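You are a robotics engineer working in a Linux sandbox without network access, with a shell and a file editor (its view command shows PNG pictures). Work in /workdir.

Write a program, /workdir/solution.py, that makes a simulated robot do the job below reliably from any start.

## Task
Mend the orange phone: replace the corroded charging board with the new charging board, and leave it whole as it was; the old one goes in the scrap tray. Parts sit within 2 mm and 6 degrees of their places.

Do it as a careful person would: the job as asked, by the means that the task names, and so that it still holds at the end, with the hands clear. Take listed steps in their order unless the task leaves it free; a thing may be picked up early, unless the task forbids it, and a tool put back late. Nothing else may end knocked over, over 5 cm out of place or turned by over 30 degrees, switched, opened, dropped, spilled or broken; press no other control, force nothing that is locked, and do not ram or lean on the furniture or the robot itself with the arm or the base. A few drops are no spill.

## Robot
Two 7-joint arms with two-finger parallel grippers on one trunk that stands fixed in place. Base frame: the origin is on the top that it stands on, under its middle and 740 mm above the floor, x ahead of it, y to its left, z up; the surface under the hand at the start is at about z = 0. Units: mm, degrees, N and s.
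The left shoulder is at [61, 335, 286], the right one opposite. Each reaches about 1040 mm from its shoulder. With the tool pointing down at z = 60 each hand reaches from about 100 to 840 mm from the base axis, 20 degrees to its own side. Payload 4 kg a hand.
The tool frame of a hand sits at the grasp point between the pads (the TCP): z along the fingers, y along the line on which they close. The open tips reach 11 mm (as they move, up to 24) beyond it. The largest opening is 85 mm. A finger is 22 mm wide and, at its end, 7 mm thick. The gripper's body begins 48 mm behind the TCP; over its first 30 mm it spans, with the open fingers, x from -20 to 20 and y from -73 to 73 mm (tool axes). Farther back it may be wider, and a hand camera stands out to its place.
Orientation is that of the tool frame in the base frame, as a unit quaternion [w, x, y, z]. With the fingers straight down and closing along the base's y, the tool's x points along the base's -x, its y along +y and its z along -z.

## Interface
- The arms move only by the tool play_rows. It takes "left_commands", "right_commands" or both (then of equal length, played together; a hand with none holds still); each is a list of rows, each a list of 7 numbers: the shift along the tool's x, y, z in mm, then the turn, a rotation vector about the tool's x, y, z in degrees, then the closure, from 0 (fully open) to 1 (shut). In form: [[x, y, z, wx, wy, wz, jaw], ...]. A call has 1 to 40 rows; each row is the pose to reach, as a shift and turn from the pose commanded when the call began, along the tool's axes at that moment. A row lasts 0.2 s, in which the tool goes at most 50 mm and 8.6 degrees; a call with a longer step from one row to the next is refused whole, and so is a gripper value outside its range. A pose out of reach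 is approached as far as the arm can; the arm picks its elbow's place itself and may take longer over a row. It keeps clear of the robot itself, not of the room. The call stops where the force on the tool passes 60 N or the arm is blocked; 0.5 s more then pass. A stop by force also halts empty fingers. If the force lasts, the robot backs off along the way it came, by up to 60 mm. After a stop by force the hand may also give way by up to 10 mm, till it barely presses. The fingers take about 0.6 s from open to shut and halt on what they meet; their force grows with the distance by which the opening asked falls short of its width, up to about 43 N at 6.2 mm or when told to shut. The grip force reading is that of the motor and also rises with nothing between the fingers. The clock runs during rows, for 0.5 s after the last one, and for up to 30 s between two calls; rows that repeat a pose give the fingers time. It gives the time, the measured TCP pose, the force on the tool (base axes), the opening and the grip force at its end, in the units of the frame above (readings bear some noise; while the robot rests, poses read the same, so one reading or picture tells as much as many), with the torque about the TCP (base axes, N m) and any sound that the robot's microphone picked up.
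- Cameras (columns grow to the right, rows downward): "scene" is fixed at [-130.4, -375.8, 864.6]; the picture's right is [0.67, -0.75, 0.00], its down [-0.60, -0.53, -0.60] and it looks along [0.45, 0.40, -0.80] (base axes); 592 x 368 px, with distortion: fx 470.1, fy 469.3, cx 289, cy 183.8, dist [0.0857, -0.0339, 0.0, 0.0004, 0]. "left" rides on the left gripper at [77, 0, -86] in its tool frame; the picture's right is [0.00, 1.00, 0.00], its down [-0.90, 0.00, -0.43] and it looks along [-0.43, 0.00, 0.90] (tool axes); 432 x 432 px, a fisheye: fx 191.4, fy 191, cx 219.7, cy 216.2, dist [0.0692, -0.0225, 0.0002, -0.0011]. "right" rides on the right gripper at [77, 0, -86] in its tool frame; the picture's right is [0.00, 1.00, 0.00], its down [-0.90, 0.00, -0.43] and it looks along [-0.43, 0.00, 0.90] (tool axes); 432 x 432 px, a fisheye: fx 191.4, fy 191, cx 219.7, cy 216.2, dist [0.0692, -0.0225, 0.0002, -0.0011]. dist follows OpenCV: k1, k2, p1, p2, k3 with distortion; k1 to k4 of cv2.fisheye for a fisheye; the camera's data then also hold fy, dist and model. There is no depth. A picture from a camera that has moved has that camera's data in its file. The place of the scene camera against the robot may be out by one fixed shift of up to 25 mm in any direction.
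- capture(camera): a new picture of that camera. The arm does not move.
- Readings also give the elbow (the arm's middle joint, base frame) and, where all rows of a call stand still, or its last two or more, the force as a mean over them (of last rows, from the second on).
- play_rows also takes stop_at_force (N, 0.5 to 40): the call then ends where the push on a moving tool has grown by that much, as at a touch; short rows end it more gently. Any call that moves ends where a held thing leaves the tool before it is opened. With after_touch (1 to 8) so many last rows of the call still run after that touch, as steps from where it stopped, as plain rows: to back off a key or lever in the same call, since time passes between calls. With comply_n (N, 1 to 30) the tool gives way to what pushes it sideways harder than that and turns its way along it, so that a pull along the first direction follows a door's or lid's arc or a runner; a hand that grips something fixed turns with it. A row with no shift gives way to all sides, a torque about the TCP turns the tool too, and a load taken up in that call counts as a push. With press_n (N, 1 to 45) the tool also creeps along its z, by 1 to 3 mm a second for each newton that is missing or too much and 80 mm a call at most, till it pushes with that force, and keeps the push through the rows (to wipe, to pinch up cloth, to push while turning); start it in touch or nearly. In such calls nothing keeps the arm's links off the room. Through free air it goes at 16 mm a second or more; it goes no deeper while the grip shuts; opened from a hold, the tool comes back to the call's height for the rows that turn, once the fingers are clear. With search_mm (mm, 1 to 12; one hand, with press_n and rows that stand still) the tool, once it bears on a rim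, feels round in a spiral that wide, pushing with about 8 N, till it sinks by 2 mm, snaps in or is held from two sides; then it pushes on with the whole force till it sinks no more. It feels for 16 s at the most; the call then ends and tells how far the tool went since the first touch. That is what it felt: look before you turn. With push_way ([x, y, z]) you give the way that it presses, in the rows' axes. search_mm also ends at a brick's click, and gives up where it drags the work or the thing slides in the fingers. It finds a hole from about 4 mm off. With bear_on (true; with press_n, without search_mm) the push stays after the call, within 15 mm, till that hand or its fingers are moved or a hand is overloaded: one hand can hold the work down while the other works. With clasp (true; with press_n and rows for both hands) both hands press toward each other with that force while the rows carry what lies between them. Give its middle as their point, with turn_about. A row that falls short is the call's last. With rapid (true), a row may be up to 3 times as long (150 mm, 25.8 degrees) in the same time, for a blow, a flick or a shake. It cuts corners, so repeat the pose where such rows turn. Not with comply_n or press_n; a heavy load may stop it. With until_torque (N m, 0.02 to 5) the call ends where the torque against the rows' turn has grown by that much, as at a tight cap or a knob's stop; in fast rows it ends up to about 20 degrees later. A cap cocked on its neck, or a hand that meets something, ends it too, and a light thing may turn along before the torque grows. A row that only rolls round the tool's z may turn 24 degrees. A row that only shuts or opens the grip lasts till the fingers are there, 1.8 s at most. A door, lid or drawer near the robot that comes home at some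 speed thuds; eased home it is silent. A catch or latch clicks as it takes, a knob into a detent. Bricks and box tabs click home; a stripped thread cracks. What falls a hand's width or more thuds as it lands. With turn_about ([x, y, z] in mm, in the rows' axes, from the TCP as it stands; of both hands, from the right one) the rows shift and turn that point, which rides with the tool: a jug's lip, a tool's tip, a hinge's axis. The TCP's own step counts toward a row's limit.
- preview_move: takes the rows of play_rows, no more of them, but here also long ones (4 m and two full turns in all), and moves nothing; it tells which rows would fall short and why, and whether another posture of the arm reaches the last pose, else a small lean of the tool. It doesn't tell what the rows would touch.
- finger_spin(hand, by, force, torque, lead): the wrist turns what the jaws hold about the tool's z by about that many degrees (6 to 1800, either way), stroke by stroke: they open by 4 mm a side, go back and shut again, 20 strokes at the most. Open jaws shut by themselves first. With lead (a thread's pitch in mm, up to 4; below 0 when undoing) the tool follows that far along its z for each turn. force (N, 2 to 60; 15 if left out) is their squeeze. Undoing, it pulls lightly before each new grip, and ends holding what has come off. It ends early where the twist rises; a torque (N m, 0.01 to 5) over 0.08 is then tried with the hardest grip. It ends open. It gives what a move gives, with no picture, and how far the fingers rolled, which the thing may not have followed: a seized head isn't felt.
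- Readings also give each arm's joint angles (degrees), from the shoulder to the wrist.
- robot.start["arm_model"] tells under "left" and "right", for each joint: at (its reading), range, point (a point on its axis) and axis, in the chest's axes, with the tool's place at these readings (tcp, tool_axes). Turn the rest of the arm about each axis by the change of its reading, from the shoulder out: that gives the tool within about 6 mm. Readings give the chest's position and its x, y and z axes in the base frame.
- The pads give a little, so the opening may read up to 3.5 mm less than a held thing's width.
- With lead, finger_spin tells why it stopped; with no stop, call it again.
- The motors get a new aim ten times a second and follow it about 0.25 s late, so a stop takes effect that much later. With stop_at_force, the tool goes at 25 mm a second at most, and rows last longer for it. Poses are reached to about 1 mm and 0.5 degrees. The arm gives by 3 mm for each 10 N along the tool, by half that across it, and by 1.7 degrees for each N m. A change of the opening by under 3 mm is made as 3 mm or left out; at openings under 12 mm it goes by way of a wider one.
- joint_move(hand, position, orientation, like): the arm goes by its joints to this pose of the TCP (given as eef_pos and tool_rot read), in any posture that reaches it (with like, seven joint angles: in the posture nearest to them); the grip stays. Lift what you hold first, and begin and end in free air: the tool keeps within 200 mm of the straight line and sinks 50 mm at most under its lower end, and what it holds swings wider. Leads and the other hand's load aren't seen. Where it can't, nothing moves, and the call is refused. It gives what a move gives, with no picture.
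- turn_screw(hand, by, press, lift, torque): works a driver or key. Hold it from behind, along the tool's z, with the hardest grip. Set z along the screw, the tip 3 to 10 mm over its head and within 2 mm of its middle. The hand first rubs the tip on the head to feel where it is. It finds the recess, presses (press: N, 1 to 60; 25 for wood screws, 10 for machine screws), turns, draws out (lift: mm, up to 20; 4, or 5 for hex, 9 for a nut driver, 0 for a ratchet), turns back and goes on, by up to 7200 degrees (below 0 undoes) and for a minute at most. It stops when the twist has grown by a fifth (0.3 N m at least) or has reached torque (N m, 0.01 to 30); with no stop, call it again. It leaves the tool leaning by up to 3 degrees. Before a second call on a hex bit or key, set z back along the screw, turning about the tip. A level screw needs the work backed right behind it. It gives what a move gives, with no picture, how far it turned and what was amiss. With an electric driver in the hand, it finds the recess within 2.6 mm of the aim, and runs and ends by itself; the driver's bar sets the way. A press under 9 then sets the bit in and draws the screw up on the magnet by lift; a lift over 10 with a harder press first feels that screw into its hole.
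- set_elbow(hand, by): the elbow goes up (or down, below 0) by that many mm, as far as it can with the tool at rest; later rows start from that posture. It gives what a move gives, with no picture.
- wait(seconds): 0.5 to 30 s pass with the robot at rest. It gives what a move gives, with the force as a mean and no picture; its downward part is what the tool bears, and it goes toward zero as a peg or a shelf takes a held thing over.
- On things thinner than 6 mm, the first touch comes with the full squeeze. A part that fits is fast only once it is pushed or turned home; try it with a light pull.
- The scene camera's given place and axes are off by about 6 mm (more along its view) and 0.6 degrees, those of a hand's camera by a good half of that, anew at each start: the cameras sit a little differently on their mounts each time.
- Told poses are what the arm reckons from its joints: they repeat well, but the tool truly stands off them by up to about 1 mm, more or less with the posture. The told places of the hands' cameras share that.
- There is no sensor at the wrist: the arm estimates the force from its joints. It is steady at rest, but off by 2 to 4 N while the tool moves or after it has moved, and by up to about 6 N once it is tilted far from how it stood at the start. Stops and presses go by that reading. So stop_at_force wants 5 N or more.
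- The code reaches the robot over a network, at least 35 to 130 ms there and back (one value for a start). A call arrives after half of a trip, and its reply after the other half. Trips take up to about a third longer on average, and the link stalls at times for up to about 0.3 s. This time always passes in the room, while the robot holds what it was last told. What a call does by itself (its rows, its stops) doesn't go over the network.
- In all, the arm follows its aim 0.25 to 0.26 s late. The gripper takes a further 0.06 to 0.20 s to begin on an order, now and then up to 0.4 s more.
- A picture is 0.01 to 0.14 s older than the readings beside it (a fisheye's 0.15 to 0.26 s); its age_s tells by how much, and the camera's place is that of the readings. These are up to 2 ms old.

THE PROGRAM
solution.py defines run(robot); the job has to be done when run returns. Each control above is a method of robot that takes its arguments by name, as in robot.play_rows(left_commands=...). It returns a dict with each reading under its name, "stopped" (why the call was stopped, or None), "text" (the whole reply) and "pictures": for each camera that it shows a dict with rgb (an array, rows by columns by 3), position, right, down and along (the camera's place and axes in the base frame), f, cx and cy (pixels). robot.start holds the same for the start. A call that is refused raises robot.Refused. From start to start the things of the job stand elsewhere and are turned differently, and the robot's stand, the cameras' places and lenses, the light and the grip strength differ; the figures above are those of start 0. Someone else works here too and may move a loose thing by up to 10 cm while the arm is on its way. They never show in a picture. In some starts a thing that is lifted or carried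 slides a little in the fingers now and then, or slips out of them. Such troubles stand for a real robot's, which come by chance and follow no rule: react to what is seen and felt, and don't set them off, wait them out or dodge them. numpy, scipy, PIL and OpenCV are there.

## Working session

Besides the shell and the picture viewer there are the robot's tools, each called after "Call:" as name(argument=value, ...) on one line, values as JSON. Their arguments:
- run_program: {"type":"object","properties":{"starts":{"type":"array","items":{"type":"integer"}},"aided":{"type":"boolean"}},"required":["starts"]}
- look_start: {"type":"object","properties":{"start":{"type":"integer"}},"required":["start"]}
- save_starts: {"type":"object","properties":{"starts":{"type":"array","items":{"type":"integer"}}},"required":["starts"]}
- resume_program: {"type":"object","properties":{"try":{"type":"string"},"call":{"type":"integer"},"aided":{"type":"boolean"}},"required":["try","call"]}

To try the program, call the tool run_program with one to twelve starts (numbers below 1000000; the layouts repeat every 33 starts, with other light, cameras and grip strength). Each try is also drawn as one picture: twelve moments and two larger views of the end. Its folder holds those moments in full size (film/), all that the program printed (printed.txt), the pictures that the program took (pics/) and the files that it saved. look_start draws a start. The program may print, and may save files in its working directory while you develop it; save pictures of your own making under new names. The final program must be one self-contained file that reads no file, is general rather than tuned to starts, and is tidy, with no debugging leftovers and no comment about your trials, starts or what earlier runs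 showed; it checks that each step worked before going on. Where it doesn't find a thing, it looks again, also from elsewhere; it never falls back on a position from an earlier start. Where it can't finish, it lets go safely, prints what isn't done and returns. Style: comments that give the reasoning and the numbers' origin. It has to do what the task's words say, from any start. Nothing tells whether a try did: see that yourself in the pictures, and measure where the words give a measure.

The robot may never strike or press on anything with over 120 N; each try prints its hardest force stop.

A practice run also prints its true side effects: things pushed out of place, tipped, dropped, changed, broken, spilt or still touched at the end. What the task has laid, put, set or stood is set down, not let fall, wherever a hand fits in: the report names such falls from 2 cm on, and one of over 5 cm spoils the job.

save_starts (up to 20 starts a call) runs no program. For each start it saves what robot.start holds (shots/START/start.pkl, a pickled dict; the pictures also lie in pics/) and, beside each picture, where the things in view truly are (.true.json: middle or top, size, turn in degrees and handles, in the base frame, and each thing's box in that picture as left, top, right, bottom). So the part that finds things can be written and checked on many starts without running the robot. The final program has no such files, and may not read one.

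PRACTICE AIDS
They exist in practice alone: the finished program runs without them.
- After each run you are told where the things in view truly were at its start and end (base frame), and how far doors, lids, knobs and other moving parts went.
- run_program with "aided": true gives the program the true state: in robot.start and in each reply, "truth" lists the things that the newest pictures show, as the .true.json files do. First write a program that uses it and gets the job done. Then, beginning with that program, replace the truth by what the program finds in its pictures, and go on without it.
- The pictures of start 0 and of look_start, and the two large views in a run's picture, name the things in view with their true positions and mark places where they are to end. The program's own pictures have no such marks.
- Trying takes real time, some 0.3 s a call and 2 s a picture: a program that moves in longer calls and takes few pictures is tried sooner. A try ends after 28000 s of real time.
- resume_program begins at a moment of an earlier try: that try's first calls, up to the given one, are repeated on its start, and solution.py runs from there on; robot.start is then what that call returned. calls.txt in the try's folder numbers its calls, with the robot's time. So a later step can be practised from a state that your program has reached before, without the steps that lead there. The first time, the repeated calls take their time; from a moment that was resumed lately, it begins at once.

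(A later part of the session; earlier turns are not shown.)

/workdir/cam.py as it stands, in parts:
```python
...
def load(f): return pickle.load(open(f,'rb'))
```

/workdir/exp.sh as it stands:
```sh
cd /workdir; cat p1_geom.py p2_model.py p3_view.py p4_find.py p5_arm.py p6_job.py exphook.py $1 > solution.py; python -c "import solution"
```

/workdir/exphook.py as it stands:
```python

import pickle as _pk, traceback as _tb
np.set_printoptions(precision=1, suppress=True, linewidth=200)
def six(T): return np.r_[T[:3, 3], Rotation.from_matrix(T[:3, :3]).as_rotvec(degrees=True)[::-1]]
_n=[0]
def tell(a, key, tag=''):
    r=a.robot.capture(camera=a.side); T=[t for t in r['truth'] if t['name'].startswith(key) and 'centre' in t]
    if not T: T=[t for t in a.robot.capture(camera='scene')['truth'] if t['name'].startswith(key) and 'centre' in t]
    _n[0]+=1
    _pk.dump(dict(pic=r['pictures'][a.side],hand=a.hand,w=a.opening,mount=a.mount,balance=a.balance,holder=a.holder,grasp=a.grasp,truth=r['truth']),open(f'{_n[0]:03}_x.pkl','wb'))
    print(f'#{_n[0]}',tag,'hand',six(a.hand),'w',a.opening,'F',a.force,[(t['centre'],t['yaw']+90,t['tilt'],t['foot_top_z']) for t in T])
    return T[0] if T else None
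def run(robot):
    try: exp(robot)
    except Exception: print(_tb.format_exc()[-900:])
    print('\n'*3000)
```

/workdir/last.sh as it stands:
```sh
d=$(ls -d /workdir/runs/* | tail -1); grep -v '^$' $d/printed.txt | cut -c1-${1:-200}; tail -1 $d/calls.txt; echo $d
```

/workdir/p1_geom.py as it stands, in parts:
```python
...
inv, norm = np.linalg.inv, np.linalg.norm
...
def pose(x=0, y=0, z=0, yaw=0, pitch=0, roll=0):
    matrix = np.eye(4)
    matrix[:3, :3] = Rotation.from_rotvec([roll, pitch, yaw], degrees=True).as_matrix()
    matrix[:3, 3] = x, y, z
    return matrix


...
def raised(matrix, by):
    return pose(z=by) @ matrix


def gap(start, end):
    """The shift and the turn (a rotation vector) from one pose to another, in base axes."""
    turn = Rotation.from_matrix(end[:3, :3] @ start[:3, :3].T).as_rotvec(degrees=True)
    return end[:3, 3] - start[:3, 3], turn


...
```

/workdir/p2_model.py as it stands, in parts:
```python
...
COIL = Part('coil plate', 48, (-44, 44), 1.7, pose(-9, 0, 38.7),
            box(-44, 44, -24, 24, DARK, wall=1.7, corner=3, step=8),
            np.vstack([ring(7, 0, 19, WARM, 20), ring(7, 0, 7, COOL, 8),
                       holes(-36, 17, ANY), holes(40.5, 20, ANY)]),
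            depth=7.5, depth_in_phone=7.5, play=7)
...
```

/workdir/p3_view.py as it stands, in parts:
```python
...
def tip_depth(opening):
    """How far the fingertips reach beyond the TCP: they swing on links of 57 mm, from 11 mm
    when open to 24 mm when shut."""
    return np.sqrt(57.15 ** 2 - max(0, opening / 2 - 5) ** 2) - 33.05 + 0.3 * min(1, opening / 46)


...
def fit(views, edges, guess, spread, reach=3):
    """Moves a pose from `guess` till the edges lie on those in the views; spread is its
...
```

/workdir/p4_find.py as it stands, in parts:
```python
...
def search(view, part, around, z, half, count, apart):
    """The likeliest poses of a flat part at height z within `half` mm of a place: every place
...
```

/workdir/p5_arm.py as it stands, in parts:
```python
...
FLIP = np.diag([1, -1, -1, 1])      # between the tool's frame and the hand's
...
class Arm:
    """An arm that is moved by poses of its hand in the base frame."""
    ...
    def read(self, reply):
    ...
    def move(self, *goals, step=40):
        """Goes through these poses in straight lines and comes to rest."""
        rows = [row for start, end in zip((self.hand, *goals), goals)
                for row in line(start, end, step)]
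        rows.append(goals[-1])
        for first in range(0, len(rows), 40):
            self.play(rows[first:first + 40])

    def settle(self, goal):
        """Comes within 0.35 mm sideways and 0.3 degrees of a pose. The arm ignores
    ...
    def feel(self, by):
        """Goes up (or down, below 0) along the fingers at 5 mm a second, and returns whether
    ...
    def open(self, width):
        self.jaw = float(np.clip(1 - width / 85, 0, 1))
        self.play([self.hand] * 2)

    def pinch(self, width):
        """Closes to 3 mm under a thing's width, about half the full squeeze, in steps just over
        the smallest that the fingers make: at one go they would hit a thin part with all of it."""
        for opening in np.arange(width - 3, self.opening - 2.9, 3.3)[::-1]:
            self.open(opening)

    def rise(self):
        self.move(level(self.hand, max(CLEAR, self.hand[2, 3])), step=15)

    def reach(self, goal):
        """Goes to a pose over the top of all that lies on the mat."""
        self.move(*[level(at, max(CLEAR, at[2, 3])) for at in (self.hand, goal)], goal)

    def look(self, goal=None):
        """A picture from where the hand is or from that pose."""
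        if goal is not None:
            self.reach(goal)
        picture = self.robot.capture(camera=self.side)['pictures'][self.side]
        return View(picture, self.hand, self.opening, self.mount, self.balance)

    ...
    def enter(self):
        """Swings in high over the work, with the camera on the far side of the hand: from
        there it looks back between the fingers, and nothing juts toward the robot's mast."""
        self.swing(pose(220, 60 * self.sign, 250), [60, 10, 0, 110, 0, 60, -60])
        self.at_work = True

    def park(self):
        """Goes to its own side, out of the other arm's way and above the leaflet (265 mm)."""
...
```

Call:
resume_program(try="026_start34", call=35, aided=true)

```text
start 34: the program ran to its end; ended at 263 s after 123 calls; force stops 0; side effects: mend coil is still touched; picture: runs/033_start34/film.png
truly, at the start (base frame, mm): new charging board middle [40.0, -163.0, 15.0], turned -119.0 degrees; phone body middle [187.0, -40.0, 31.0], turned -90.0 degrees; orange back cover middle [187.0, -40.0, 34.0], turned -90.0 degrees; scrap tray top [237.0, -215.0, 4.0], turned -90.0 degrees; leaflet middle [449.0, -48.0, 133.0], turned -78.0 degrees; scrap tray middle [237.0, -215.0, 12.0], turned -90.0 degrees; parts board middle [177.0, 145.0, 7.0], turned -90.0 degrees; parts board middle [40.0, -163.0, 7.0], turned -119.0 degrees
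truly, at the end (base frame, mm): rugged phone battery middle [184.0, -40.0, 32.0], turned -90.0 degrees; new charging board middle [40.0, -163.0, 15.0], turned -119.0 degrees; loudspeaker box middle [142.0, -40.0, 35.0], turned -90.0 degrees; coil plate middle [139.0, -161.0, 1.0], turned -90.0 degrees; phone body middle [187.0, -40.0, 31.0], turned -90.0 degrees; orange back cover middle [53.0, 165.0, 6.0], turned 1.0 degrees; corroded charging board middle [138.0, -40.0, 34.0], turned -90.0 degrees; scrap tray top [237.0, -215.0, 4.0], turned -90.0 degrees; parts board middle [40.0, -163.0, 7.0], turned -119.0 degrees; scrap tray middle [237.0, -215.0, 12.0], turned -90.0 degrees; parts board middle [177.0, 145.0, 7.0], turned -90.0 degrees; leaflet middle [449.0, -48.0, 133.0], turned -78.0 degrees
```

```bash
cd /workdir; sh last.sh; grep capture runs/033*/calls.txt | sed -n '10,13p'
```

```text
#1 free hand [ 139.9 -165.7   70.    -0.2    0.1    0. ] w 54.7 F [0.5, -1.6, -1.4] [([139.0, -164.0, 1.0], 0.0, 0, [0.0, 2.0])]
#2 0.3 0 0 z20.2 f1.1 3.1 o46.7 hand [ 138.6 -163.7   28.1    0.1    0.    -0.1] w 46.7 F [2.0, -1.3, -1.4] [([139.0, -163.0, 1.0], 0.0, 0, [0.0, 2.0])]
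#3 0.8 0 0 z20.5 f0.8 5.5 o45.1 hand [ 139.1 -162.8   28.9    0.1    0.    -0.1] w 48.0 F [0.7, 0.4, -1.6] [([139.0, -162.0, 1.0], 0.0, 0, [0.0, 2.0])]
#4 1.5 0 0 z20.4 f1.6 6.2 o45.1 hand [ 138.8 -162.3   28.7    0.2    0.    -0.1] w 44.8 F [1.0, 0.7, -1.6] [([139.0, -162.0, 1.0], 0.0, 0, [0.0, 2.0])]
#5 3 0 0 z21.0 f1.3 3.3 o44.2 hand [ 138.9 -162.    28.8    0.     0.    -0.1] w 44.2 F [0.3, 0.0, -1.0] [([139.0, -162.0, 1.0], 0.0, 0, [0.0, 2.0])]
#6 0.5 3 0 z20.7 f5.9 8.9 o46.4 hand [ 138.9 -161.4   25.2    0.     0.    -0.1] w 48.6 F [0.5, -0.9, -0.8] [([139.0, -162.0, 1.0], 0.0, 0, [0.0, 2.0])]
#7 1.5 3 0 z20.4 f6.9 9.2 o45.4 hand [ 140.1 -162.5   25.4    0.     0.1    0.1] w 45.1 F [0.4, 0.4, -0.6] [([139.0, -162.0, 1.0], 0.0, 0, [0.0, 2.0])]
Traceback (most recent call last):
  File "solution.py", line 1020, in run
    try: exp(robot)
         ~~~^^^^^^^
  File "solution.py", line 1033, in exp
    a.move(raised(a.hand,8),step=1.5); t=tell(a,'coil',f'{under} {press} {pitch} z{z} f{f} {f2} o{o}')
    ~~~~~~^^^^^^^^^^^^^^^^^^^^^^^^^^^
  File "solution.py", line 549, in move
    self.play(rows[first:first + 40])
    ~~~~~~~~~^^^^^^^^^^^^^^^^^^^^^^^^
  File "solution.py", line 540, in play
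    raise Trouble(reply['stopped'])
<run_path>.Trouble: stopped in row 7 (left hand): the held thing left the tool; the commanded pose is now the measured one
158 262.6 s play_rows
/workdir/runs/033_start34
35 81.1 s capture
51 123.4 s capture
65 141.6 s capture
80 160.5 s capture
```

```bash
cd /workdir; cat > x7.py <<'E'
def exp(robot):
    a=Arm(robot,'left'); a.jaw=1-55/85; t=tell(a,'coil','free')
    for under,press,pitch in [(0.5,6,0),(1,6,0),(1.5,6,0),(3,6,0),(1,10,0),(3,10,0),(1,0,25),(1,4,25),(3,4,25),(1,4,8),(48,4,0)]:
        w=48-under; w0=max(w+6,51); a.open(w0+3); a.open(w0)
        g=pose(*t['centre'][:2],0,t['yaw']+90)@pose(pitch=pitch)@pose(z=tip_depth(w0)+8+11*np.sin(np.radians(pitch)))
        a.move(g); a.settle(g); a.feel(-14); z=a.hand[2,3]
        if press: a.move(a.hand@pose(z=-press),step=1.5)
        log=[(a.opening,a.force[2])]
        a.open(w+3); log.append((a.opening,a.force[2])); a.open(w); log.append((a.opening,a.force[2]))
        try:
            a.move(raised(a.hand,press+1),step=1.5); log.append((a.opening,a.force[2]))
            a.move(raised(a.hand,2),step=1); log.append((a.opening,a.force[2]))
            a.move(raised(a.hand,5),step=1.5)
        except Trouble as e: log.append(str(e)[:20])
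        t=tell(a,'coil',f'{under} {press} {pitch} z{z} {log}')
        if t['centre'][2]>3: a.move(raised(a.hand,-7),step=1.5)
        a.open(56); a.move(raised(a.hand,10)); 
E
sh exp.sh x7.py
```

```text
(no output)
```

Call:
resume_program(try="033_start34", call=51, aided=true)

```text
start 34: the program ran to its end; ended at 136 s after 9 calls; force stops 0; side effects: none; picture: runs/034_start34/film.png
truly, at the start (base frame, mm): new charging board middle [40.0, -163.0, 15.0], turned -119.0 degrees; phone body middle [187.0, -40.0, 31.0], turned -90.0 degrees; orange back cover middle [187.0, -40.0, 34.0], turned -90.0 degrees; scrap tray top [237.0, -215.0, 4.0], turned -90.0 degrees; leaflet middle [449.0, -48.0, 133.0], turned -78.0 degrees; scrap tray middle [237.0, -215.0, 12.0], turned -90.0 degrees; parts board middle [177.0, 145.0, 7.0], turned -90.0 degrees; parts board middle [40.0, -163.0, 7.0], turned -119.0 degrees
truly, at the end (base frame, mm): rugged phone battery middle [184.0, -40.0, 32.0], turned -90.0 degrees; new charging board middle [40.0, -163.0, 15.0], turned -119.0 degrees; loudspeaker box middle [142.0, -40.0, 35.0], turned -90.0 degrees; coil plate middle [139.0, -164.0, 1.0], turned -90.0 degrees; phone body middle [187.0, -40.0, 31.0], turned -90.0 degrees; orange back cover middle [53.0, 165.0, 6.0], turned 1.0 degrees; corroded charging board middle [138.0, -40.0, 34.0], turned -90.0 degrees; scrap tray top [237.0, -215.0, 4.0], turned -90.0 degrees; parts board middle [40.0, -163.0, 7.0], turned -119.0 degrees; scrap tray middle [237.0, -215.0, 12.0], turned -90.0 degrees; parts board middle [177.0, 145.0, 7.0], turned -90.0 degrees; leaflet middle [449.0, -48.0, 133.0], turned -78.0 degrees
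```

```bash
cd /workdir; sh last.sh 260 | sed 's/hand \[[^]]*\]//'
```

```text
#1 free  w 54.7 F [0.5, -1.4, -1.5] [([139.0, -164.0, 1.0], 0.0, 0, [0.0, 2.0])]
Traceback (most recent call last):
  File "solution.py", line 1020, in run
    try: exp(robot)
         ~~~^^^^^^^
  File "solution.py", line 1031, in exp
    a.open(w+3); log.append((a.opening,a.force[2])); a.open(w); log.append((a.opening,a.force[2]))
    ~~~~~~^^^^^
  File "solution.py", line 580, in open
    self.play([self.hand] * 2)
    ~~~~~~~~~^^^^^^^^^^^^^^^^^
  File "solution.py", line 540, in play
    raise Trouble(reply['stopped'])
<run_path>.Trouble: stopped in row 2 (left hand): the held thing left the tool; the commanded pose is now the measured one
60 136.4 s play_rows
/workdir/runs/034_start34
```

```bash
cd /workdir; cat > x7.py <<'E'
def exp(robot):
    a=Arm(robot,'left'); a.jaw=1-55/85; t=tell(a,'coil','free')
    def do(f,*x,**k):
        try: f(*x,**k); s=''
        except Trouble as e: s='!'
        log.append(f'{s}{a.opening}/{a.force[2]:.0f}')
    for under,press,pitch in [(0.5,6,0),(1.5,6,0),(3,6,0),(1,10,0),(3,10,0),(1,0,25),(1,4,25),(3,4,25),(1,4,8),(48,4,0),(1,1,0),(2,1,0)]:
        w=48-under; w0=max(w+6,51); a.open(w0+3); a.open(w0)
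        g=pose(*t['centre'][:2],0,t['yaw']+90)@pose(pitch=pitch)@pose(z=tip_depth(w0)+8+11*np.sin(np.radians(pitch)))
        a.move(g); a.settle(g); a.feel(-14); z=a.hand[2,3]; log=[]
        if press: do(a.move,a.hand@pose(z=-press),step=1.5)
        do(a.open,w+3); do(a.open,w)
        do(a.move,raised(a.hand,1.5),step=.5); do(a.move,raised(a.hand,2),step=1); do(a.move,raised(a.hand,5),step=1.5)
        t=tell(a,'coil',f'{under} {press} {pitch} z{z} {log}')
        if t['centre'][2]>3: do(a.move,raised(a.hand,-7),step=1.5)
        do(a.open,56); do(a.move,raised(a.hand,10)); 
E
sh exp.sh x7.py
```

```text
(no output)
```

Call:
resume_program(try="033_start34", call=51, aided=true)

```text
start 34: the program ran to its end; ended at 408 s after 209 calls; force stops 0; side effects: none; picture: runs/035_start34/film.png
truly, at the start (base frame, mm): new charging board middle [40.0, -163.0, 15.0], turned -119.0 degrees; phone body middle [187.0, -40.0, 31.0], turned -90.0 degrees; orange back cover middle [187.0, -40.0, 34.0], turned -90.0 degrees; scrap tray top [237.0, -215.0, 4.0], turned -90.0 degrees; leaflet middle [449.0, -48.0, 133.0], turned -78.0 degrees; scrap tray middle [237.0, -215.0, 12.0], turned -90.0 degrees; parts board middle [177.0, 145.0, 7.0], turned -90.0 degrees; parts board middle [40.0, -163.0, 7.0], turned -119.0 degrees
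truly, at the end (base frame, mm): rugged phone battery middle [184.0, -40.0, 32.0], turned -90.0 degrees; new charging board middle [40.0, -163.0, 15.0], turned -119.0 degrees; loudspeaker box middle [142.0, -40.0, 35.0], turned -90.0 degrees; coil plate middle [137.0, -182.0, 1.0], turned -88.0 degrees; phone body middle [187.0, -40.0, 31.0], turned -90.0 degrees; orange back cover middle [53.0, 165.0, 6.0], turned 1.0 degrees; corroded charging board middle [138.0, -40.0, 34.0], turned -90.0 degrees; scrap tray top [237.0, -215.0, 4.0], turned -90.0 degrees; parts board middle [40.0, -163.0, 7.0], turned -119.0 degrees; scrap tray middle [237.0, -215.0, 12.0], turned -90.0 degrees; parts board middle [177.0, 145.0, 7.0], turned -90.0 degrees; leaflet middle [449.0, -48.0, 133.0], turned -78.0 degrees
```

```bash
cd /workdir; sh last.sh 260 | sed "s/hand \[[^]]*\]//; s/'//g"
```

```text
#1 free  w 54.7 F [0.5, -1.4, -1.5] [([139.0, -164.0, 1.0], 0.0, 0, [0.0, 2.0])]
#2 0.5 6 0 z20.3 [51.2/13, 49.6/12, !45.4/1, 48.6/-1, 48.6/0, 48.6/-1]  w 48.6 F [0.7, -0.3, -1.1] [([139.0, -165.0, 1.0], 0.0, 0, [0.0, 2.0])]
#3 1.5 6 0 z20.6 [53.8/12, !48.3/3, 45.4/2, 45.4/-0, 45.4/-1, 45.4/-1]  w 45.4 F [-0.3, -0.5, -1.2] [([139.0, -168.0, 1.0], 0.0, 0, [0.0, 2.0])]
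#4 3 6 0 z21.0 [51.2/12, 47.7/12, 44.5/16, 44.5/13, 44.5/9, !43.5/-0]  w 43.5 F [0.5, -0.6, -0.3] [([139.0, -168.0, 1.0], 0.0, 0, [0.0, 2.0])]
#5 1 10 0 z20.5 [51.2/19, 48.3/20, 45.4/21, 45.1/20, 45.1/16, 44.5/6]  w 44.5 F [1.3, -0.6, 5.8] [([139.0, -170.0, 1.0], 0.0, 0, [0.0, 2.0])]
#6 3 10 0 z21.2 [51.5/19, 47.7/20, 44.8/20, 44.5/17, 44.2/13, 43.5/6]  w 43.5 F [0.8, -1.9, 5.7] [([139.0, -174.0, 1.0], 0.0, 0, [0.0, 2.0])]
#7 1 0 25 z23.1 [48.0/3, 47.7/2, 47.7/-0, 47.7/-1, 47.7/-1]  w 47.7 F [0.6, -0.5, -1.3] [([139.0, -173.0, 8.0], 1.0, 0, [7.0, 9.0])]
#8 1 4 25 z23.6 [53.1/8, 49.6/8, 47.7/10, 47.7/5, 47.7/2, 47.7/-2]  w 47.7 F [1.0, 0.1, -1.5] [([137.0, -171.0, 4.0], 1.0, 0, [3.0, 5.0])]
#9 3 4 25 z23.7 [51.2/9, 48.0/8, 47.7/7, 47.7/6, 47.7/2, 47.7/-2]  w 47.7 F [1.3, 0.5, -1.7] [([136.0, -170.0, 5.0], 2.0, 0, [4.0, 6.0])]
#10 1 4 8 z21.9 [53.8/7, 49.3/8, !47.7/-0, 47.7/-2, 47.7/-2, 47.7/-2]  w 47.7 F [0.4, 0.0, -2.3] [([136.0, -171.0, 9.0], 2.0, 0, [8.0, 10.0])]
#11 48 4 0 z21.1 [50.9/9, 0.0/14, 0.0/14, 0.0/12, 0.0/8, !0.0/-1]  w 0.0 F [0.8, -0.1, -0.6] [([137.0, -183.0, 1.0], 2.0, 0, [0.0, 2.0])]
#12 1 1 0 z20.4 [53.8/3, 50.6/3, 45.4/6, 45.4/3, 45.4/-1, 45.4/-3]  w 45.4 F [1.0, -0.6, -2.6] [([137.0, -182.0, 1.0], 2.0, 0, [0.0, 2.0])]
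#13 2 1 0 z20.8 [52.5/4, 47.7/4, 47.7/4, 46.4/4, 46.4/1, 46.1/-2]  w 46.1 F [1.4, 1.0, -2.0] [([137.0, -182.0, 1.0], 2.0, 0, [0.0, 2.0])]
260 407.7 s play_rows
/workdir/runs/035_start34
```

```bash
cd /workdir; cat > x8.py <<'E'
def exp(robot):
    a=Arm(robot,'right'); a.mount=np.array([1.9,3.9,2.7,0,.2,-.1]); a.holder=pose(186.6,-39.6,-.1)
    at=pose(178.3,59.3,6.8,5.8,-0.5,9.5)
    def do(f,*x,**k):
        try: f(*x,**k); s=''
        except Trouble as e: s='!'
        log.append(f'{s}{a.opening}/{a.force[2]:.0f}')
    for press,pitch,roll,dy in [(1,20,0,0),(3,20,0,0),(1,20,-3,0),(1,-20,0,0),(1,20,-4,2),(1,35,-2,2),(1,10,-2,2),(1,20,3,2)]:
        a.open(57); a.open(54)
        g=at@pose(y=dy,roll=roll)@pose(pitch=pitch)@pose(z=tip_depth(54)+8+11*abs(np.sin(np.radians(pitch))))
        a.reach(g); a.settle(g); a.feel(-20); z=six(inv(at)@a.hand)[:3]; log=[]
        if press: do(a.move,a.hand@pose(z=-press),step=1.5)
        do(a.open,51.3); do(a.open,48); do(a.open,45)
        do(a.move,raised(a.hand,1.5),step=.5); do(a.move,raised(a.hand,2),step=1); do(a.move,raised(a.hand,5),step=1.5)
        t=tell(a,'coil',f'{press} {pitch} {roll} z{z} {log}')
        if t['foot_top_z'][0]>1: do(a.move,raised(a.hand,-7),step=1.5)
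        do(a.open,56); do(a.move,raised(a.hand,10)); 
        v=a.look(pose(178,59,70)); at=fit([v],COIL.edges,at,[3,3,.5,3,1,1],4)[0]; print(six(at))
E
sh exp.sh x8.py
```

```text
(no output)
```

Call:
resume_program(try="026_start39", call=54, aided=true)

```text
start 39: the program ran to its end; ended at 321 s after 160 calls; force stops 0; side effects: none; picture: runs/036_start39/film.png
truly, at the start (base frame, mm): new charging board middle [77.0, -185.0, 15.0], turned -77.0 degrees; phone body middle [187.0, -40.0, 31.0], turned -90.0 degrees; orange back cover middle [187.0, -40.0, 34.0], turned -90.0 degrees; scrap tray top [237.0, -215.0, 4.0], turned -90.0 degrees; leaflet middle [450.0, -150.0, 133.0], turned -74.0 degrees; scrap tray middle [237.0, -215.0, 12.0], turned -90.0 degrees
truly, at the end (base frame, mm): rugged phone battery middle [184.0, -40.0, 32.0], turned -90.0 degrees; new charging board middle [77.0, -185.0, 15.0], turned -77.0 degrees; loudspeaker box middle [142.0, -40.0, 35.0], turned -90.0 degrees; coil plate middle [177.0, 77.0, 6.0], turned -86.0 degrees; phone body middle [187.0, -40.0, 31.0], turned -90.0 degrees; orange back cover middle [54.0, 165.0, 6.0], turned 0.0 degrees; corroded charging board middle [138.0, -40.0, 34.0], turned -90.0 degrees; scrap tray top [237.0, -215.0, 4.0], turned -90.0 degrees; parts board middle [177.0, 153.0, 7.0], turned -89.0 degrees; parts board middle [77.0, -185.0, 7.0], turned -77.0 degrees; scrap tray middle [237.0, -215.0, 12.0], turned -90.0 degrees; leaflet middle [450.0, -150.0, 133.0], turned -74.0 degrees
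```

```bash
cd /workdir; sh last.sh 260 | sed "s/hand \[[^]]*\]//; s/'//g"
```

```text
#1 1 20 0 z[ 7.4  0.9 20.7] [54.0/3, 51.1/3, 48.8/4, 48.1/7, 48.1/2, 48.1/0, 48.1/-2]  w 48.1 F [1.8, 1.2, -1.8] [([177.0, 59.0, 13.0], 5.0, 10, [7.0, 18.0])]
[177.4  59.5   7.2   4.4  -0.3   9.4]
#2 3 20 0 z[ 7.   0.7 20.2] [54.0/8, 52.1/9, 48.5/10, 48.1/11, 48.1/6, 48.1/2, 48.1/-0]  w 48.1 F [1.5, 2.2, -0.4] [([176.0, 60.0, 11.0], 4.0, 11, [5.0, 16.0])]
[176.6  59.9   7.6   3.8  -0.2   9. ]
#3 1 20 -3 z[ 6.5  1.1 18. ] [54.0/4, 51.1/4, 48.5/6, 48.1/7, 48.1/2, 48.1/1, 48.1/0]  w 48.1 F [2.9, 0.6, 0.4] [([176.0, 59.0, 13.0], 3.0, 11, [7.0, 19.0])]
[176.4  59.3   7.1   2.7   0.1   9.4]
#4 1 -20 0 z[-8.6  0.2 24.2] [54.0/3, 51.1/5, 48.8/5, 44.8/1, 44.8/0, 44.8/-1, 44.8/0]  w 44.8 F [0.7, 1.2, 0.5] [([176.0, 59.0, 6.0], 3.0, 11, [0.0, 11.0])]
[176.4  59.2   7.1   2.6  -0.    9.6]
#5 1 20 -4 z[ 6.6  3.8 18. ] [53.6/4, 51.1/6, 48.5/3, 47.7/6, 47.7/2, 47.7/0, 47.7/-0]  w 47.7 F [3.0, 0.4, -0.2] [([176.0, 61.0, 12.0], 3.0, 12, [6.0, 19.0])]
[176.2  61.    7.5   2.4   1.    5.1]
#6 1 35 -2 z[13.2  2.8 19.8] [53.6/4, 50.7/5, 48.1/6, !44.8/1, 45.2/2, 45.2/-0, 45.2/-0]  w 45.2 F [1.9, 0.5, -0.1] [([176.0, 71.0, 6.0], 4.0, 0, [5.0, 7.0])]
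[176.7  65.6   7.6   0.2  -0.5   4.9]
#7 1 10 -2 z[ 3.4  2.6 19. ] [53.2/3, 53.2/3, 48.8/4, 45.2/6, 45.2/3, 44.8/2, 44.8/-1]  w 44.8 F [1.2, -1.1, -0.7] [([177.0, 73.0, 6.0], 4.0, 0, [5.0, 7.0])]
[177.4  68.4   7.8  -0.2  -0.1   4.7]
#8 1 20 3 z[ 7.1  0.7 19. ] [52.8/3, 52.8/3, 48.5/4, 46.0/4, 45.6/1, 45.6/1, 45.6/1]  w 45.6 F [2.0, -0.5, 1.1] [([177.0, 75.0, 6.0], 4.0, 0, [5.0, 7.0])]
[176.9  70.3   8.1  -0.4  -1.4   3.9]
214 320.8 s capture
/workdir/runs/036_start39
```

```bash
cd /workdir; grep -h DROP runs/02[245]*/printed.txt | sort | sed 's/DROP //' | tr -s ' ' | cut -c1-120; grep -h -A1 'left the tool' runs/0{19,21,23}*/printed.txt | cut -c1-130
```

```text
back cover [ 70. 140. 47.] [([64.0, 146.0, 6.0], 82.0, 0, [0.0, 12.0])]
back cover [118. 67. 69.] [([105.0, 71.0, 14.0], 54.0, 11, [0.0, 29.0])]
back cover [142. 62. 69.] [([133.0, 74.0, 14.0], 20.0, 5, [5.0, 22.0])]
back cover [149. 18. 69.] [([147.0, 11.0, 28.0], 30.0, 33, [-1.0, 56.0])]
back cover [160. 1. 69.] [([168.0, 32.0, 13.0], 0.0, 15, [0.0, 26.0])]
coil plate [176. 123. 42.] [([178.0, 128.0, 10.0], 0.0, 13, [4.0, 16.0])]
coil plate [177. -2. 64.] [([182.0, 36.0, 7.0], 0.0, 14, [0.0, 13.0])]
coil plate [177. 130. 42.] [([172.0, 127.0, 10.0], 15.0, 13, [1.0, 18.0])]
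coil plate [178. 7. 64.] [([177.0, 29.0, 8.0], -8.0, 15, [0.0, 17.0])]
coil plate [178. 10. 64.] [([178.0, 10.0, 38.0], 0.0, 0, [37.0, 39.0])]
coil plate [178. 55. 42.] [([178.0, 63.0, 6.0], 0.0, 0, [5.0, 7.0])]
coil plate [178. 92. 42.] [([177.0, 89.0, 12.0], 0.0, 15, [5.0, 19.0])]
coil plate [178. -21. 64.] [([177.0, -21.0, 39.0], 0.0, 12, [33.0, 46.0])]
corroded board [ 207. -118. 58.] [([202.0, -109.0, 22.0], 3.0, 23, [10.0, 33.0])]
corroded board [ 208. -162. 50.] [([206.0, -169.0, 26.0], 0.0, 66, [4.0, 48.0])]
corroded board [ 217. -111. 51.] [([223.0, -107.0, 6.0], -27.0, 0, [4.0, 8.0])]
corroded board [163. -36. 65.] [([159.0, -57.0, 10.0], 0.0, 19, [0.0, 20.0])]
corroded board [170. -93. 65.] [([168.0, -94.0, 12.0], 2.0, 0, [10.0, 14.0])]
corroded board [176. -70. 50.] [([171.0, -76.0, 2.0], -19.0, 0, [0.0, 4.0])]
corroded board [176. -87. 65.] [([125.0, -124.0, 2.0], 121.0, 0, [0.0, 4.0])]
loudspeaker box [145. -30. 64.] [([149.0, -32.0, 35.0], -1.0, 38, [29.0, 40.0])]
loudspeaker box [169. 56. 42.] [([165.0, 49.0, 5.0], -1.0, 7, [0.0, 10.0])]
loudspeaker box [178. 85. 43.] [([179.0, 90.0, 17.0], 0.0, 0, [15.0, 19.0])]
loudspeaker box [179. 94. 43.] [([180.0, 98.0, 17.0], 0.0, 0, [15.0, 19.0])]
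loudspeaker box [180. 144. 43.] [([182.0, 151.0, 17.0], 0.0, 0, [15.0, 19.0])]
loudspeaker box [187. 173. 43.] [([190.0, 177.0, 17.0], 0.0, 0, [15.0, 19.0])]
loudspeaker box [204. 181. 43.] [([205.0, 183.0, 15.0], 0.0, 0, [13.0, 17.0])]
new board [ 67. -112. 72.] [([71.0, -111.0, 7.0], -4.0, 0, [5.0, 9.0])]
new board [ 83. -154. 49.] [([88.0, -157.0, 7.0], 31.0, 0, [5.0, 9.0])]
new board [ 86. -163. 49.] [([95.0, -170.0, 13.0], -6.0, 14, [5.0, 21.0])]
new board [ 106. -138. 42.] [([104.0, -133.0, 6.0], -10.0, 9, [0.0, 12.0])]
new board [ 99. -94. 49.] [([104.0, -94.0, 2.0], 30.0, 0, [0.0, 4.0])]
new board [109. -35. 64.] [([57.0, -30.0, 1.0], 4.0, 166, [-3.0, 6.0])]
new board [117. -93. 64.] [([115.0, -89.0, 12.0], 13.0, 0, [10.0, 14.0])]
new board [126. -63. 64.] [([103.0, -66.0, 19.0], 1.0, 18, [10.0, 28.0])]
new board [129. -27. 64.] [([120.0, -45.0, 12.0], 37.0, 0, [10.0, 14.0])]
new board [130. -56. 65.] [([116.0, -43.0, 30.0], 21.0, 15, [23.0, 37.0])]
corroded board: stopped in row 15 (left hand): the held thing left the tool; the commanded pose is now the measured one
[112 196]    confirm #25 score 0.22 d [-0.   0.1  0.  -0.9  0.   0. ]
--
corroded board: stopped in row 11 (left hand): the held thing left the tool; the commanded pose is now the measured one
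[99 190]    confirm #23 score 0.30 d [ 1.1 -3.  -0.  -4.1 -0.  -0. ]
--
loudspeaker box: stopped in row 2 (right hand): the held thing left the tool; the commanded pose is now the measured one
[121 182]    confirm #18 score 1.00 d [ 0.1 -0.5 -0.   0.5  0.  -0. ]
--
coil plate: stopped in row 7 (right hand): the held thing left the tool; the commanded pose is now the measured one
[52 111]    examine #13 coil plate [185.8  12.1  14.8 -21.4   2.7 -23.5] [189.1  12.   21.  -24.   -3.9 -30.9]
--
back cover: stopped in row 6 (right hand): the held thing left the tool; the commanded pose is now the measured one
[235 426]    examine #47 back cover [ 65.1 158.7  12.   95.    1.3   1.1] [ 64.3 159.   12.   94.1  -0.   -0. ]
```

```bash
cd /workdir; cat > x9.py <<'E'
def exp(robot):
    a=Arm(robot,'left'); a.jaw=1-55/85
    a.open(55); g=pose(142,-40,51.6); a.reach(raised(g,10)); a.settle(raised(g,10)); a.feel(-10); a.pinch(48); a.feel(9); a.reach(pose(160,-250,35)); a.feel(-20); a.open(55); a.rise(); tell(a,'loud')
    a.open(50); g=pose(142,-40,50.4); a.reach(raised(g,10)); a.settle(raised(g,10)); a.feel(-10); a.pinch(46); a.feel(9); a.reach(pose(100,-250,35)); a.feel(-20); a.open(55); a.rise(); tell(a,'corr')
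E
sh exp.sh x9.py
```

```text
(no output)
```

Call:
resume_program(try="033_start34", call=51, aided=true)

```text
start 34: the program ran to its end; ended at 171 s after 27 calls; force stops 0; side effects: none; picture: runs/037_start34/film.png
truly, at the start (base frame, mm): new charging board middle [40.0, -163.0, 15.0], turned -119.0 degrees; phone body middle [187.0, -40.0, 31.0], turned -90.0 degrees; orange back cover middle [187.0, -40.0, 34.0], turned -90.0 degrees; scrap tray top [237.0, -215.0, 4.0], turned -90.0 degrees; leaflet middle [449.0, -48.0, 133.0], turned -78.0 degrees; scrap tray middle [237.0, -215.0, 12.0], turned -90.0 degrees; parts board middle [177.0, 145.0, 7.0], turned -90.0 degrees; parts board middle [40.0, -163.0, 7.0], turned -119.0 degrees
truly, at the end (base frame, mm): rugged phone battery middle [184.0, -40.0, 32.0], turned -90.0 degrees; new charging board middle [40.0, -163.0, 15.0], turned -119.0 degrees; loudspeaker box middle [161.0, -249.0, 2.0], turned -90.0 degrees; coil plate middle [139.0, -164.0, 1.0], turned -90.0 degrees; phone body middle [187.0, -40.0, 31.0], turned -90.0 degrees; orange back cover middle [53.0, 165.0, 6.0], turned 1.0 degrees; corroded charging board middle [110.0, -219.0, 2.0], turned -92.0 degrees; scrap tray top [237.0, -215.0, 4.0], turned -90.0 degrees; parts board middle [40.0, -163.0, 7.0], turned -119.0 degrees; scrap tray middle [237.0, -215.0, 12.0], turned -90.0 degrees; parts board middle [177.0, 145.0, 7.0], turned -90.0 degrees; leaflet middle [449.0, -48.0, 133.0], turned -78.0 degrees
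```

```bash
cd /workdir; sh last.sh 260 | sed "s/hand \[[^]]*\]//; s/'//g"
```

```text
#1   w 55.7 F [-0.4, -0.7, -1.5] [([161.0, -249.0, 2.0], 0.0, 0, [0.0, 4.0])]
#2   w 55.7 F [1.1, -1.0, -0.7] [([110.0, -219.0, 2.0], -2.0, 0, [0.0, 4.0])]
78 171.0 s capture
/workdir/runs/037_start34
```

```bash
cd /workdir; cat > x10.py <<'E'
def exp(robot):
    a=Arm(robot,'left'); a.jaw=1-55/85
    def test(key,width,yaw,pitch,home,press=1,dx=0):
        a.reach(pose(*home,70)); r=a.robot.capture(camera='left'); t=[t for t in r['truth'] if t['name'].startswith(key) and 'centre' in t][0]
        log=[]
        def do(f,*x,**k):
            try: f(*x,**k); s=''
            except Trouble as e: s='!'
            log.append(f'{s}{a.opening}/{a.force[2]:.0f}')
        a.open(width+7)
        g=pose(*t['centre'][:2],0,t['yaw']+90)@pose(dx,0,0,yaw)@pose(pitch=pitch)@pose(-11*np.sign(pitch),0,tip_depth(width+7)+8)
        a.reach(g); a.settle(g); a.feel(-14)
        if press: do(a.move,a.hand@pose(z=-press),step=1.5)
        do(a.pinch,width); h=a.hand
        do(a.move,raised(a.hand,9),step=1.5); d=pose(*(np.array(home)-t['centre'][:2])); do(a.move,pose(x=-25)@a.hand,d@a.hand,step=12)
        r=a.robot.capture(camera='left'); t=[t for t in r['truth'] if t['name'].startswith(key) and 'centre' in t][0]
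        print(key,width,pitch,press,'OK  ' if t['foot_top_z'][0]>2 else 'FAIL',log,t['tilt'])
        do(a.move,raised(a.hand,-7.5),step=1.5); do(a.open,width+7); do(a.move,raised(a.hand,10))
    for p in (10,15,-15,-20,20,15,-15): test('coil',48,0,p,(139,-150))
    test('coil',48,0,15,(139,-150))
    a.reach(pose(139,-150,70))
    for p in (15,-15,20): test('corr',20,90,p,(115,-225))
    for p in (0,15,-15): test('loud',12,90,p,(165,-245))
    for p in (0,15,-15): test('loud',48,0,p,(165,-245))
    for p in (15,-15,20,-20,10): test('corr',46,0,p,(115,-225),dx=0)
E
sh exp.sh x10.py
```

```text
(no output)
```

Call:
resume_program(try="037_start34", call=78, aided=true)

```text
start 34: the program ran to its end; ended at 416 s after 179 calls; force stops 0; side effects: none; picture: runs/038_start34/film.png
truly, at the start (base frame, mm): new charging board middle [40.0, -163.0, 15.0], turned -119.0 degrees; phone body middle [187.0, -40.0, 31.0], turned -90.0 degrees; orange back cover middle [187.0, -40.0, 34.0], turned -90.0 degrees; scrap tray top [237.0, -215.0, 4.0], turned -90.0 degrees; leaflet middle [449.0, -48.0, 133.0], turned -78.0 degrees; scrap tray middle [237.0, -215.0, 12.0], turned -90.0 degrees; parts board middle [177.0, 145.0, 7.0], turned -90.0 degrees; parts board middle [40.0, -163.0, 7.0], turned -119.0 degrees
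truly, at the end (base frame, mm): rugged phone battery middle [184.0, -40.0, 32.0], turned -90.0 degrees; new charging board middle [40.0, -163.0, 15.0], turned -119.0 degrees; loudspeaker box middle [161.0, -249.0, 2.0], turned -90.0 degrees; coil plate middle [140.0, -151.0, 1.0], turned -90.0 degrees; phone body middle [187.0, -40.0, 31.0], turned -90.0 degrees; orange back cover middle [53.0, 165.0, 6.0], turned 1.0 degrees; corroded charging board middle [118.0, -222.0, 2.0], turned -90.0 degrees; scrap tray top [237.0, -215.0, 4.0], turned -90.0 degrees; parts board middle [40.0, -163.0, 7.0], turned -119.0 degrees; scrap tray middle [237.0, -215.0, 12.0], turned -90.0 degrees; leaflet middle [449.0, -48.0, 133.0], turned -78.0 degrees; parts board middle [177.0, 145.0, 7.0], turned -90.0 degrees
```

```bash
cd /workdir; sh last.sh 260 | sed "s/hand \[[^]]*\]//; s/'//g"
```

```text
coil 48 10 1 OK   [54.7/2, 47.7/6, 47.7/-2, 47.7/-1] 0
coil 48 15 1 OK   [55.0/3, 47.7/3, 47.7/-2, 47.7/-0] 0
coil 48 -15 1 OK   [55.0/4, 47.7/6, 47.7/-1, 47.7/-1] 0
coil 48 -20 1 OK   [55.7/3, 47.7/7, 47.7/-1, 47.7/-1] 0
coil 48 20 1 OK   [55.0/3, 47.7/4, 47.7/-2, 47.7/-1] 0
coil 48 15 1 OK   [55.0/2, 47.7/5, 47.7/-2, 47.7/-1] 0
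coil 48 -15 1 OK   [55.0/3, 47.7/4, 47.7/-2, 47.7/-1] 0
coil 48 15 1 FAIL [55.0/1, !48.0/0, 48.0/-2, 48.0/1] 0
corr 20 15 1 FAIL [27.2/3, 19.2/3, !16.6/-1, 16.6/-1] 0
Traceback (most recent call last):
  File "solution.py", line 1020, in run
    try: exp(robot)
         ~~~^^^^^^^
  File "solution.py", line 1044, in exp
    for p in (15,-15,20): test(corr,20,90,p,(115,-225))
                          ~~~~^^^^^^^^^^^^^^^^^^^^^^^^^^^
  File "solution.py", line 1034, in test
    a.reach(g); a.settle(g); a.feel(-14)
                ~~~~~~~~^^^
  File "solution.py", line 565, in settle
    raise Trouble(the hand does not get there)
<run_path>.Trouble: the hand does not get there
257 415.9 s play_rows
/workdir/runs/038_start34
```

```bash
cd /workdir; python - <<'E'
s=open('x10.py').read()
s=s[:s.index("    for p in (10,15")]
s=s.replace("a.reach(g); a.settle(g); a.feel(-14)","a.reach(g); do(a.settle,g); a.feel(-14)")
s+="""    test('coil',48,0,15,(139,-165)); a.reach(pose(139,-165,70)); a.open(55); g=pose(139,-165,0,0,15)@pose(-11,0,28); a.reach(g); a.feel(-14); a.pinch(48); a.move(raised(a.hand,10),step=2); a.move(raised(a.hand,40),pose(39,125,45)@a.hand,step=12); a.feel(-20); a.open(55); a.rise(); tell(a,'coil')
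    for p in (15,15,-15,20,-20,10,-10): test('corr',46,0,p,(135,-155))
    for p in (15,-15,20,-20): test('corr',20,90,p,(135,-155))
    test('corr',9,0,0,(135,-135),dx=-6)
    for p in (0,15,-15): test('loud',48,0,p,(150,-200))
    for p in (0,15,-15): test('loud',12,90,p,(150,-200))
"""
open('x10.py','w').write(s)
E
sh exp.sh x10.py
```

```text
(no output)
```

Call:
resume_program(try="037_start34", call=78, aided=true)

```text
start 34: the program ran to its end; ended at 729 s after 406 calls; force stops 0; side effects: none; picture: runs/039_start34/film.png
truly, at the start (base frame, mm): new charging board middle [40.0, -163.0, 15.0], turned -119.0 degrees; phone body middle [187.0, -40.0, 31.0], turned -90.0 degrees; orange back cover middle [187.0, -40.0, 34.0], turned -90.0 degrees; scrap tray top [237.0, -215.0, 4.0], turned -90.0 degrees; leaflet middle [449.0, -48.0, 133.0], turned -78.0 degrees; scrap tray middle [237.0, -215.0, 12.0], turned -90.0 degrees; parts board middle [177.0, 145.0, 7.0], turned -90.0 degrees; parts board middle [40.0, -163.0, 7.0], turned -119.0 degrees
truly, at the end (base frame, mm): rugged phone battery middle [184.0, -40.0, 32.0], turned -90.0 degrees; new charging board middle [40.0, -163.0, 15.0], turned -119.0 degrees; loudspeaker box middle [147.0, -199.0, 2.0], turned -91.0 degrees; coil plate middle [173.0, -40.0, 39.0], turned -90.0 degrees; phone body middle [187.0, -40.0, 31.0], turned -90.0 degrees; corroded charging board middle [135.0, -134.0, 2.0], turned -89.0 degrees; scrap tray top [237.0, -215.0, 4.0], turned -90.0 degrees; scrap tray middle [237.0, -215.0, 12.0], turned -90.0 degrees; parts board middle [40.0, -163.0, 7.0], turned -119.0 degrees; leaflet middle [449.0, -48.0, 133.0], turned -78.0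 degrees; parts board middle [177.0, 145.0, 7.0], turned -90.0 degrees
```

```bash
cd /workdir; sh last.sh 260 | sed "s/hand \[[^]]*\]//; s/'//g"
```

```text
coil 48 15 1 OK   [55.7/-0, 55.7/2, 47.7/6, 47.7/-1, 47.7/-0] 0
#1   w 55.0 F [1.3, -0.1, -0.5] [([173.0, -40.0, 39.0], 0.0, 1, [37.0, 40.0])]
corr 46 15 1 FAIL [52.5/-0, 52.5/2, 44.8/4, !33.9/-1, 42.9/-0] 0
corr 46 15 1 FAIL [52.8/-1, 52.8/3, !42.9/0, 42.9/-1, 42.9/-2] 0
corr 46 -15 1 FAIL [!53.8/1, 53.8/0, 42.9/0, 42.9/-2, 42.9/-1] 0
corr 46 20 1 FAIL [53.8/0, 53.8/3, !43.5/2, 43.5/-1, 43.5/0] 0
corr 46 -20 1 FAIL [!53.8/-1, 53.8/-2, 43.5/-2, 43.5/-1, 43.5/-1] 0
corr 46 10 1 FAIL [53.8/-0, 53.8/2, !42.9/1, 42.9/-2, 42.9/0] 0
corr 46 -10 1 FAIL [!52.8/-1, 52.8/0, 42.9/-0, 42.9/-1, 42.9/-1] 0
corr 20 15 1 OK   [26.9/-1, 26.9/2, 18.9/2, 18.9/-2, 19.2/-1] 0
corr 20 -15 1 FAIL [26.9/-0, 27.2/1, 19.2/2, !16.6/-0, 16.6/-0] 0
corr 20 20 1 OK   [26.9/-1, 26.9/3, 19.2/5, 19.2/-1, 19.2/0] 0
corr 20 -20 1 FAIL [27.2/-0, 27.2/0, 17.3/0, 17.3/-1, 17.3/-1] 0
corr 9 0 1 OK   [16.0/-0, 16.0/2, 9.0/3, 9.0/-2, 9.0/-0] 0
loud 48 0 1 OK   [54.7/-0, 55.0/3, 48.0/4, 48.0/-2, 48.0/0] 0
loud 48 15 1 FAIL [55.7/0, 55.7/3, !48.0/-0, 48.0/-2, 48.0/-1] 0
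loud 48 -15 1 OK   [55.0/0, 55.0/3, 48.0/4, 48.0/-1, 48.0/-1] 0
loud 12 0 1 OK   [19.5/0, 19.5/3, 12.2/3, 12.2/-2, 12.2/-0] 0
loud 12 15 1 OK   [19.2/0, 19.2/3, 12.2/2, 12.2/-1, 12.2/0] 0
loud 12 -15 1 OK   [19.2/1, 19.2/4, 12.2/3, 12.2/-0, 12.2/-0] 0
484 728.9 s play_rows
/workdir/runs/039_start34
```

```bash
cd /workdir; cat > x11.py <<'E'
def exp(robot):
    L=Arm(robot,'left'); R=Arm(robot,'right'); L.at_work=True; seen=set()
    for a in (L,R):
        if a is R: L.park(); R.enter()
        a.open(55); a.reach(pose(187,0,70))
        for yaw,pitch in ((0,0),(0,15),(90,0),(-90,0),(45,0),(-45,0)):
            print(a.side,yaw,pitch)
            for x in (260,220,180,140,100,60):
                s=''
                for y in range(270,-271,-30):
                    rows=[]
                    for goal in (pose(x,y,70,yaw),pose(x,y,22,yaw)@pose(pitch=pitch)):
                        rows.append(np.r_[np.concatenate(gap(pose(), FLIP @ inv(a.hand) @ goal @ FLIP)), a.jaw].tolist())
                    t=robot.preview_move(**{a.side+'_commands':rows})['text']
                    k=''.join(c for c in t if not c.isdigit())[:60]
                    if k not in seen and len(seen)<5: seen.add(k); print('TEXT',t[:330])
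                    s+='x' if 'short' in t and 'No row' not in t and 'no row' not in t else '.'
                print(f'{x:4}',s)
E
sh exp.sh x11.py
```

```text
(no output)
```

Call:
resume_program(try="033_start34", call=51, aided=true)

```text
start 34: the program ran to its end; ended at 277 s after 1375 calls; force stops 0; side effects: none; picture: runs/040_start34/film.png
truly, at the start (base frame, mm): new charging board middle [40.0, -163.0, 15.0], turned -119.0 degrees; phone body middle [187.0, -40.0, 31.0], turned -90.0 degrees; orange back cover middle [187.0, -40.0, 34.0], turned -90.0 degrees; scrap tray top [237.0, -215.0, 4.0], turned -90.0 degrees; leaflet middle [449.0, -48.0, 133.0], turned -78.0 degrees; scrap tray middle [237.0, -215.0, 12.0], turned -90.0 degrees; parts board middle [177.0, 145.0, 7.0], turned -90.0 degrees; parts board middle [40.0, -163.0, 7.0], turned -119.0 degrees
truly, at the end (base frame, mm): rugged phone battery middle [184.0, -40.0, 32.0], turned -90.0 degrees; new charging board middle [40.0, -163.0, 15.0], turned -119.0 degrees; loudspeaker box middle [142.0, -40.0, 35.0], turned -90.0 degrees; coil plate middle [139.0, -164.0, 1.0], turned -90.0 degrees; phone body middle [187.0, -40.0, 31.0], turned -90.0 degrees; orange back cover middle [53.0, 165.0, 6.0], turned 1.0 degrees; corroded charging board middle [138.0, -40.0, 34.0], turned -90.0 degrees; scrap tray top [237.0, -215.0, 4.0], turned -90.0 degrees; parts board middle [177.0, 145.0, 7.0], turned -90.0 degrees; scrap tray middle [237.0, -215.0, 12.0], turned -90.0 degrees; parts board middle [40.0, -163.0, 7.0], turned -119.0 degrees; leaflet middle [449.0, -48.0, 133.0], turned -78.0 degrees
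```

```bash
cd /workdir; sh last.sh 360 | grep TEXT; sh last.sh | grep -v TEXT | head -84 | pr -6 -t -w 160 -l 14
```

```text
TEXT left hand would fall short: row 1, 2 (row 1: joint 4 at its end (1 is at the shoulder); short by 12.0 mm and 0.0 degrees; no clear posture reaches the last pose from here; it does with the tool turned by [15.0, 0.0, 0.0] degrees about the base axes)
TEXT left hand would fall short: row 2 (row 2: joint 4 at its end (1 is at the shoulder); short by 25.0 mm and 0.0 degrees; no clear posture reaches the last pose from here; it does with the tool turned by [15.0, 0.0, 0.0] degrees about the base axes)
TEXT every row is in reach
TEXT left hand would fall short: row 2 (row 2: the arm would meet the robot's body; short by 39.0 mm and 0.0 degrees; no clear posture reaches the last pose from here; it does with the tool turned by [-15.0, 0.0, 0.0] degrees about the base axes)
TEXT left hand would fall short: row 1, 2 (row 1: the arm would meet the robot's body; short by 21.0 mm and 0.0 degrees; no clear posture reaches the last pose from here; it does with the tool turned by [-30.0, 0.0, 0.0] degrees about the base axes)
left 0 0		  left 90 0		    left 45 0		      right 0 0			right 90 0		  right 45 0
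 260 xx.................   260 xx.................   260 xx.................   260 .................xx	 260 .................xx   260 .................xx
 220 xxxx...............   220 xxxx...............   220 xxxx...............   220 ...............xxxx	 220 ...............xxxx   220 ...............xxxx
 180 xxxxx..............   180 xxxxx..............   180 xxxxx..............   180 ..............xxxxx	 180 ..............xxxxx   180 ..............xxxxx
 140 xxxxx.............x   140 xxxxxx............x   140 xxxxxx............x   140 x............xxxxxx	 140 xx...........xxxxxx   140 xx...........xxxxxx
 100 xxxxxx...........xx   100 xxxxxx..xxx......xx   100 xxxxxx...........xx   100 xx...........xxxxxx	 100 xxx.....xxx..xxxxxx   100 xx........x..xxxxxx
  60 xxxxxx.xxxxx.....xx    60 xxxxxx.xxxxx.....xx    60 xxxxxx..xxxx.....xx  	60 xx.....xxxxx.xxxxxx	  60 xxx....xxxxx.xxxxxx    60 xxx.....xxxxxxxxxxx
left 0 15		  left -90 0		    left -45 0		      right 0 15		right -90 0		  right -45 0
 260 x..................   260 xx.................   260 xx.................   260 ..................x	 260 .................xx   260 .................xx
 220 xxx................   220 xxxx...............   220 xxxx...............   220 ................xxx	 220 ...............xxxx   220 ...............xxxx
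 180 xxxx...............   180 xxxxx..............   180 xxxxx..............   180 ...............xxxx	 180 ..............xxxxx   180 ..............xxxxx
 140 xxxxx..............   140 xxxxx............xx   140 xxxxx............xx   140 ..............xxxxx	 140 x............xxxxxx   140 x............xxxxxx
 100 xxxxx............xx   100 xxxxxx..xxx.....xxx   100 xxxxxx...........xx   100 xx............xxxxx	 100 xx......xxx..xxxxxx   100 xx......x....xxxxxx
  60 xxxxxx.xx.xx.....xx    60 xxxxxx.xxxxx....xxx    60 xxxxxx.xxxx.....xxx  	60 xx.....xxxxx.xxxxxx	  60 xx.....xxxxx.xxxxxx    60 xx....xxxxx..xxxxxx
```

```bash
cd /workdir; python - <<'E'
import pickle
d=pickle.load(open('shots/0/start.pkl','rb'))
m=d['arm_model']['left']
print(m.keys() if isinstance(m,dict) else type(m))
for j in m['joints']: print(j['at'],j['range'])
E
cat > x12.py <<'E'
def exp(robot):
    L=Arm(robot,'left'); R=Arm(robot,'right'); L.at_work=True
    for a,ps in ((L,[(187,-40),(60,-170),(237,-215),(110,-90)]),(R,[(187,-40),(178,110),(207,240),(54,165)])):
        if a is R: L.park(); R.enter()
        for x,y in ps:
            a.reach(pose(x,y,70)); r=robot.wait(seconds=.5); print(a.side,x,y,r[a.side+'_joint angles'],end=' ')
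            for sg in (1,-1):
                rows=[[0,0,0,0,0,-sg*k,a.jaw] for k in range(15,271,15)]
                t=robot.preview_move(**{a.side+'_commands':rows})['text']
                import re; m=re.search(r'row (\d+): ([^;]*)',t); print(sg*15*int(m[1]) if m else 'all', m[2][:24] if m else '',end=' | ')
            print()
E
sh exp.sh x12.py
```

```text
dict_keys(['at', 'range', 'point', 'axis', 'slides', 'tcp', 'tool_axes'])Traceback (most recent call last):
  File "<stdin>", line 5, in <module>
KeyError: 'joints'
```

Call:
resume_program(try="033_start34", call=51, aided=true)

```text
start 34: the program ran to its end; ended at 170 s after 35 calls; force stops 0; side effects: none; picture: runs/041_start34/film.png
truly, at the start (base frame, mm): new charging board middle [40.0, -163.0, 15.0], turned -119.0 degrees; phone body middle [187.0, -40.0, 31.0], turned -90.0 degrees; orange back cover middle [187.0, -40.0, 34.0], turned -90.0 degrees; scrap tray top [237.0, -215.0, 4.0], turned -90.0 degrees; leaflet middle [449.0, -48.0, 133.0], turned -78.0 degrees; scrap tray middle [237.0, -215.0, 12.0], turned -90.0 degrees; parts board middle [177.0, 145.0, 7.0], turned -90.0 degrees; parts board middle [40.0, -163.0, 7.0], turned -119.0 degrees
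truly, at the end (base frame, mm): rugged phone battery middle [184.0, -40.0, 32.0], turned -90.0 degrees; new charging board middle [40.0, -163.0, 15.0], turned -119.0 degrees; loudspeaker box middle [142.0, -40.0, 35.0], turned -90.0 degrees; coil plate middle [139.0, -164.0, 1.0], turned -90.0 degrees; phone body middle [187.0, -40.0, 31.0], turned -90.0 degrees; orange back cover middle [53.0, 165.0, 6.0], turned 1.0 degrees; corroded charging board middle [138.0, -40.0, 34.0], turned -90.0 degrees; scrap tray top [237.0, -215.0, 4.0], turned -90.0 degrees; parts board middle [177.0, 145.0, 7.0], turned -90.0 degrees; parts board middle [40.0, -163.0, 7.0], turned -119.0 degrees; scrap tray middle [237.0, -215.0, 12.0], turned -90.0 degrees; leaflet middle [449.0, -48.0, 133.0], turned -78.0 degrees
```

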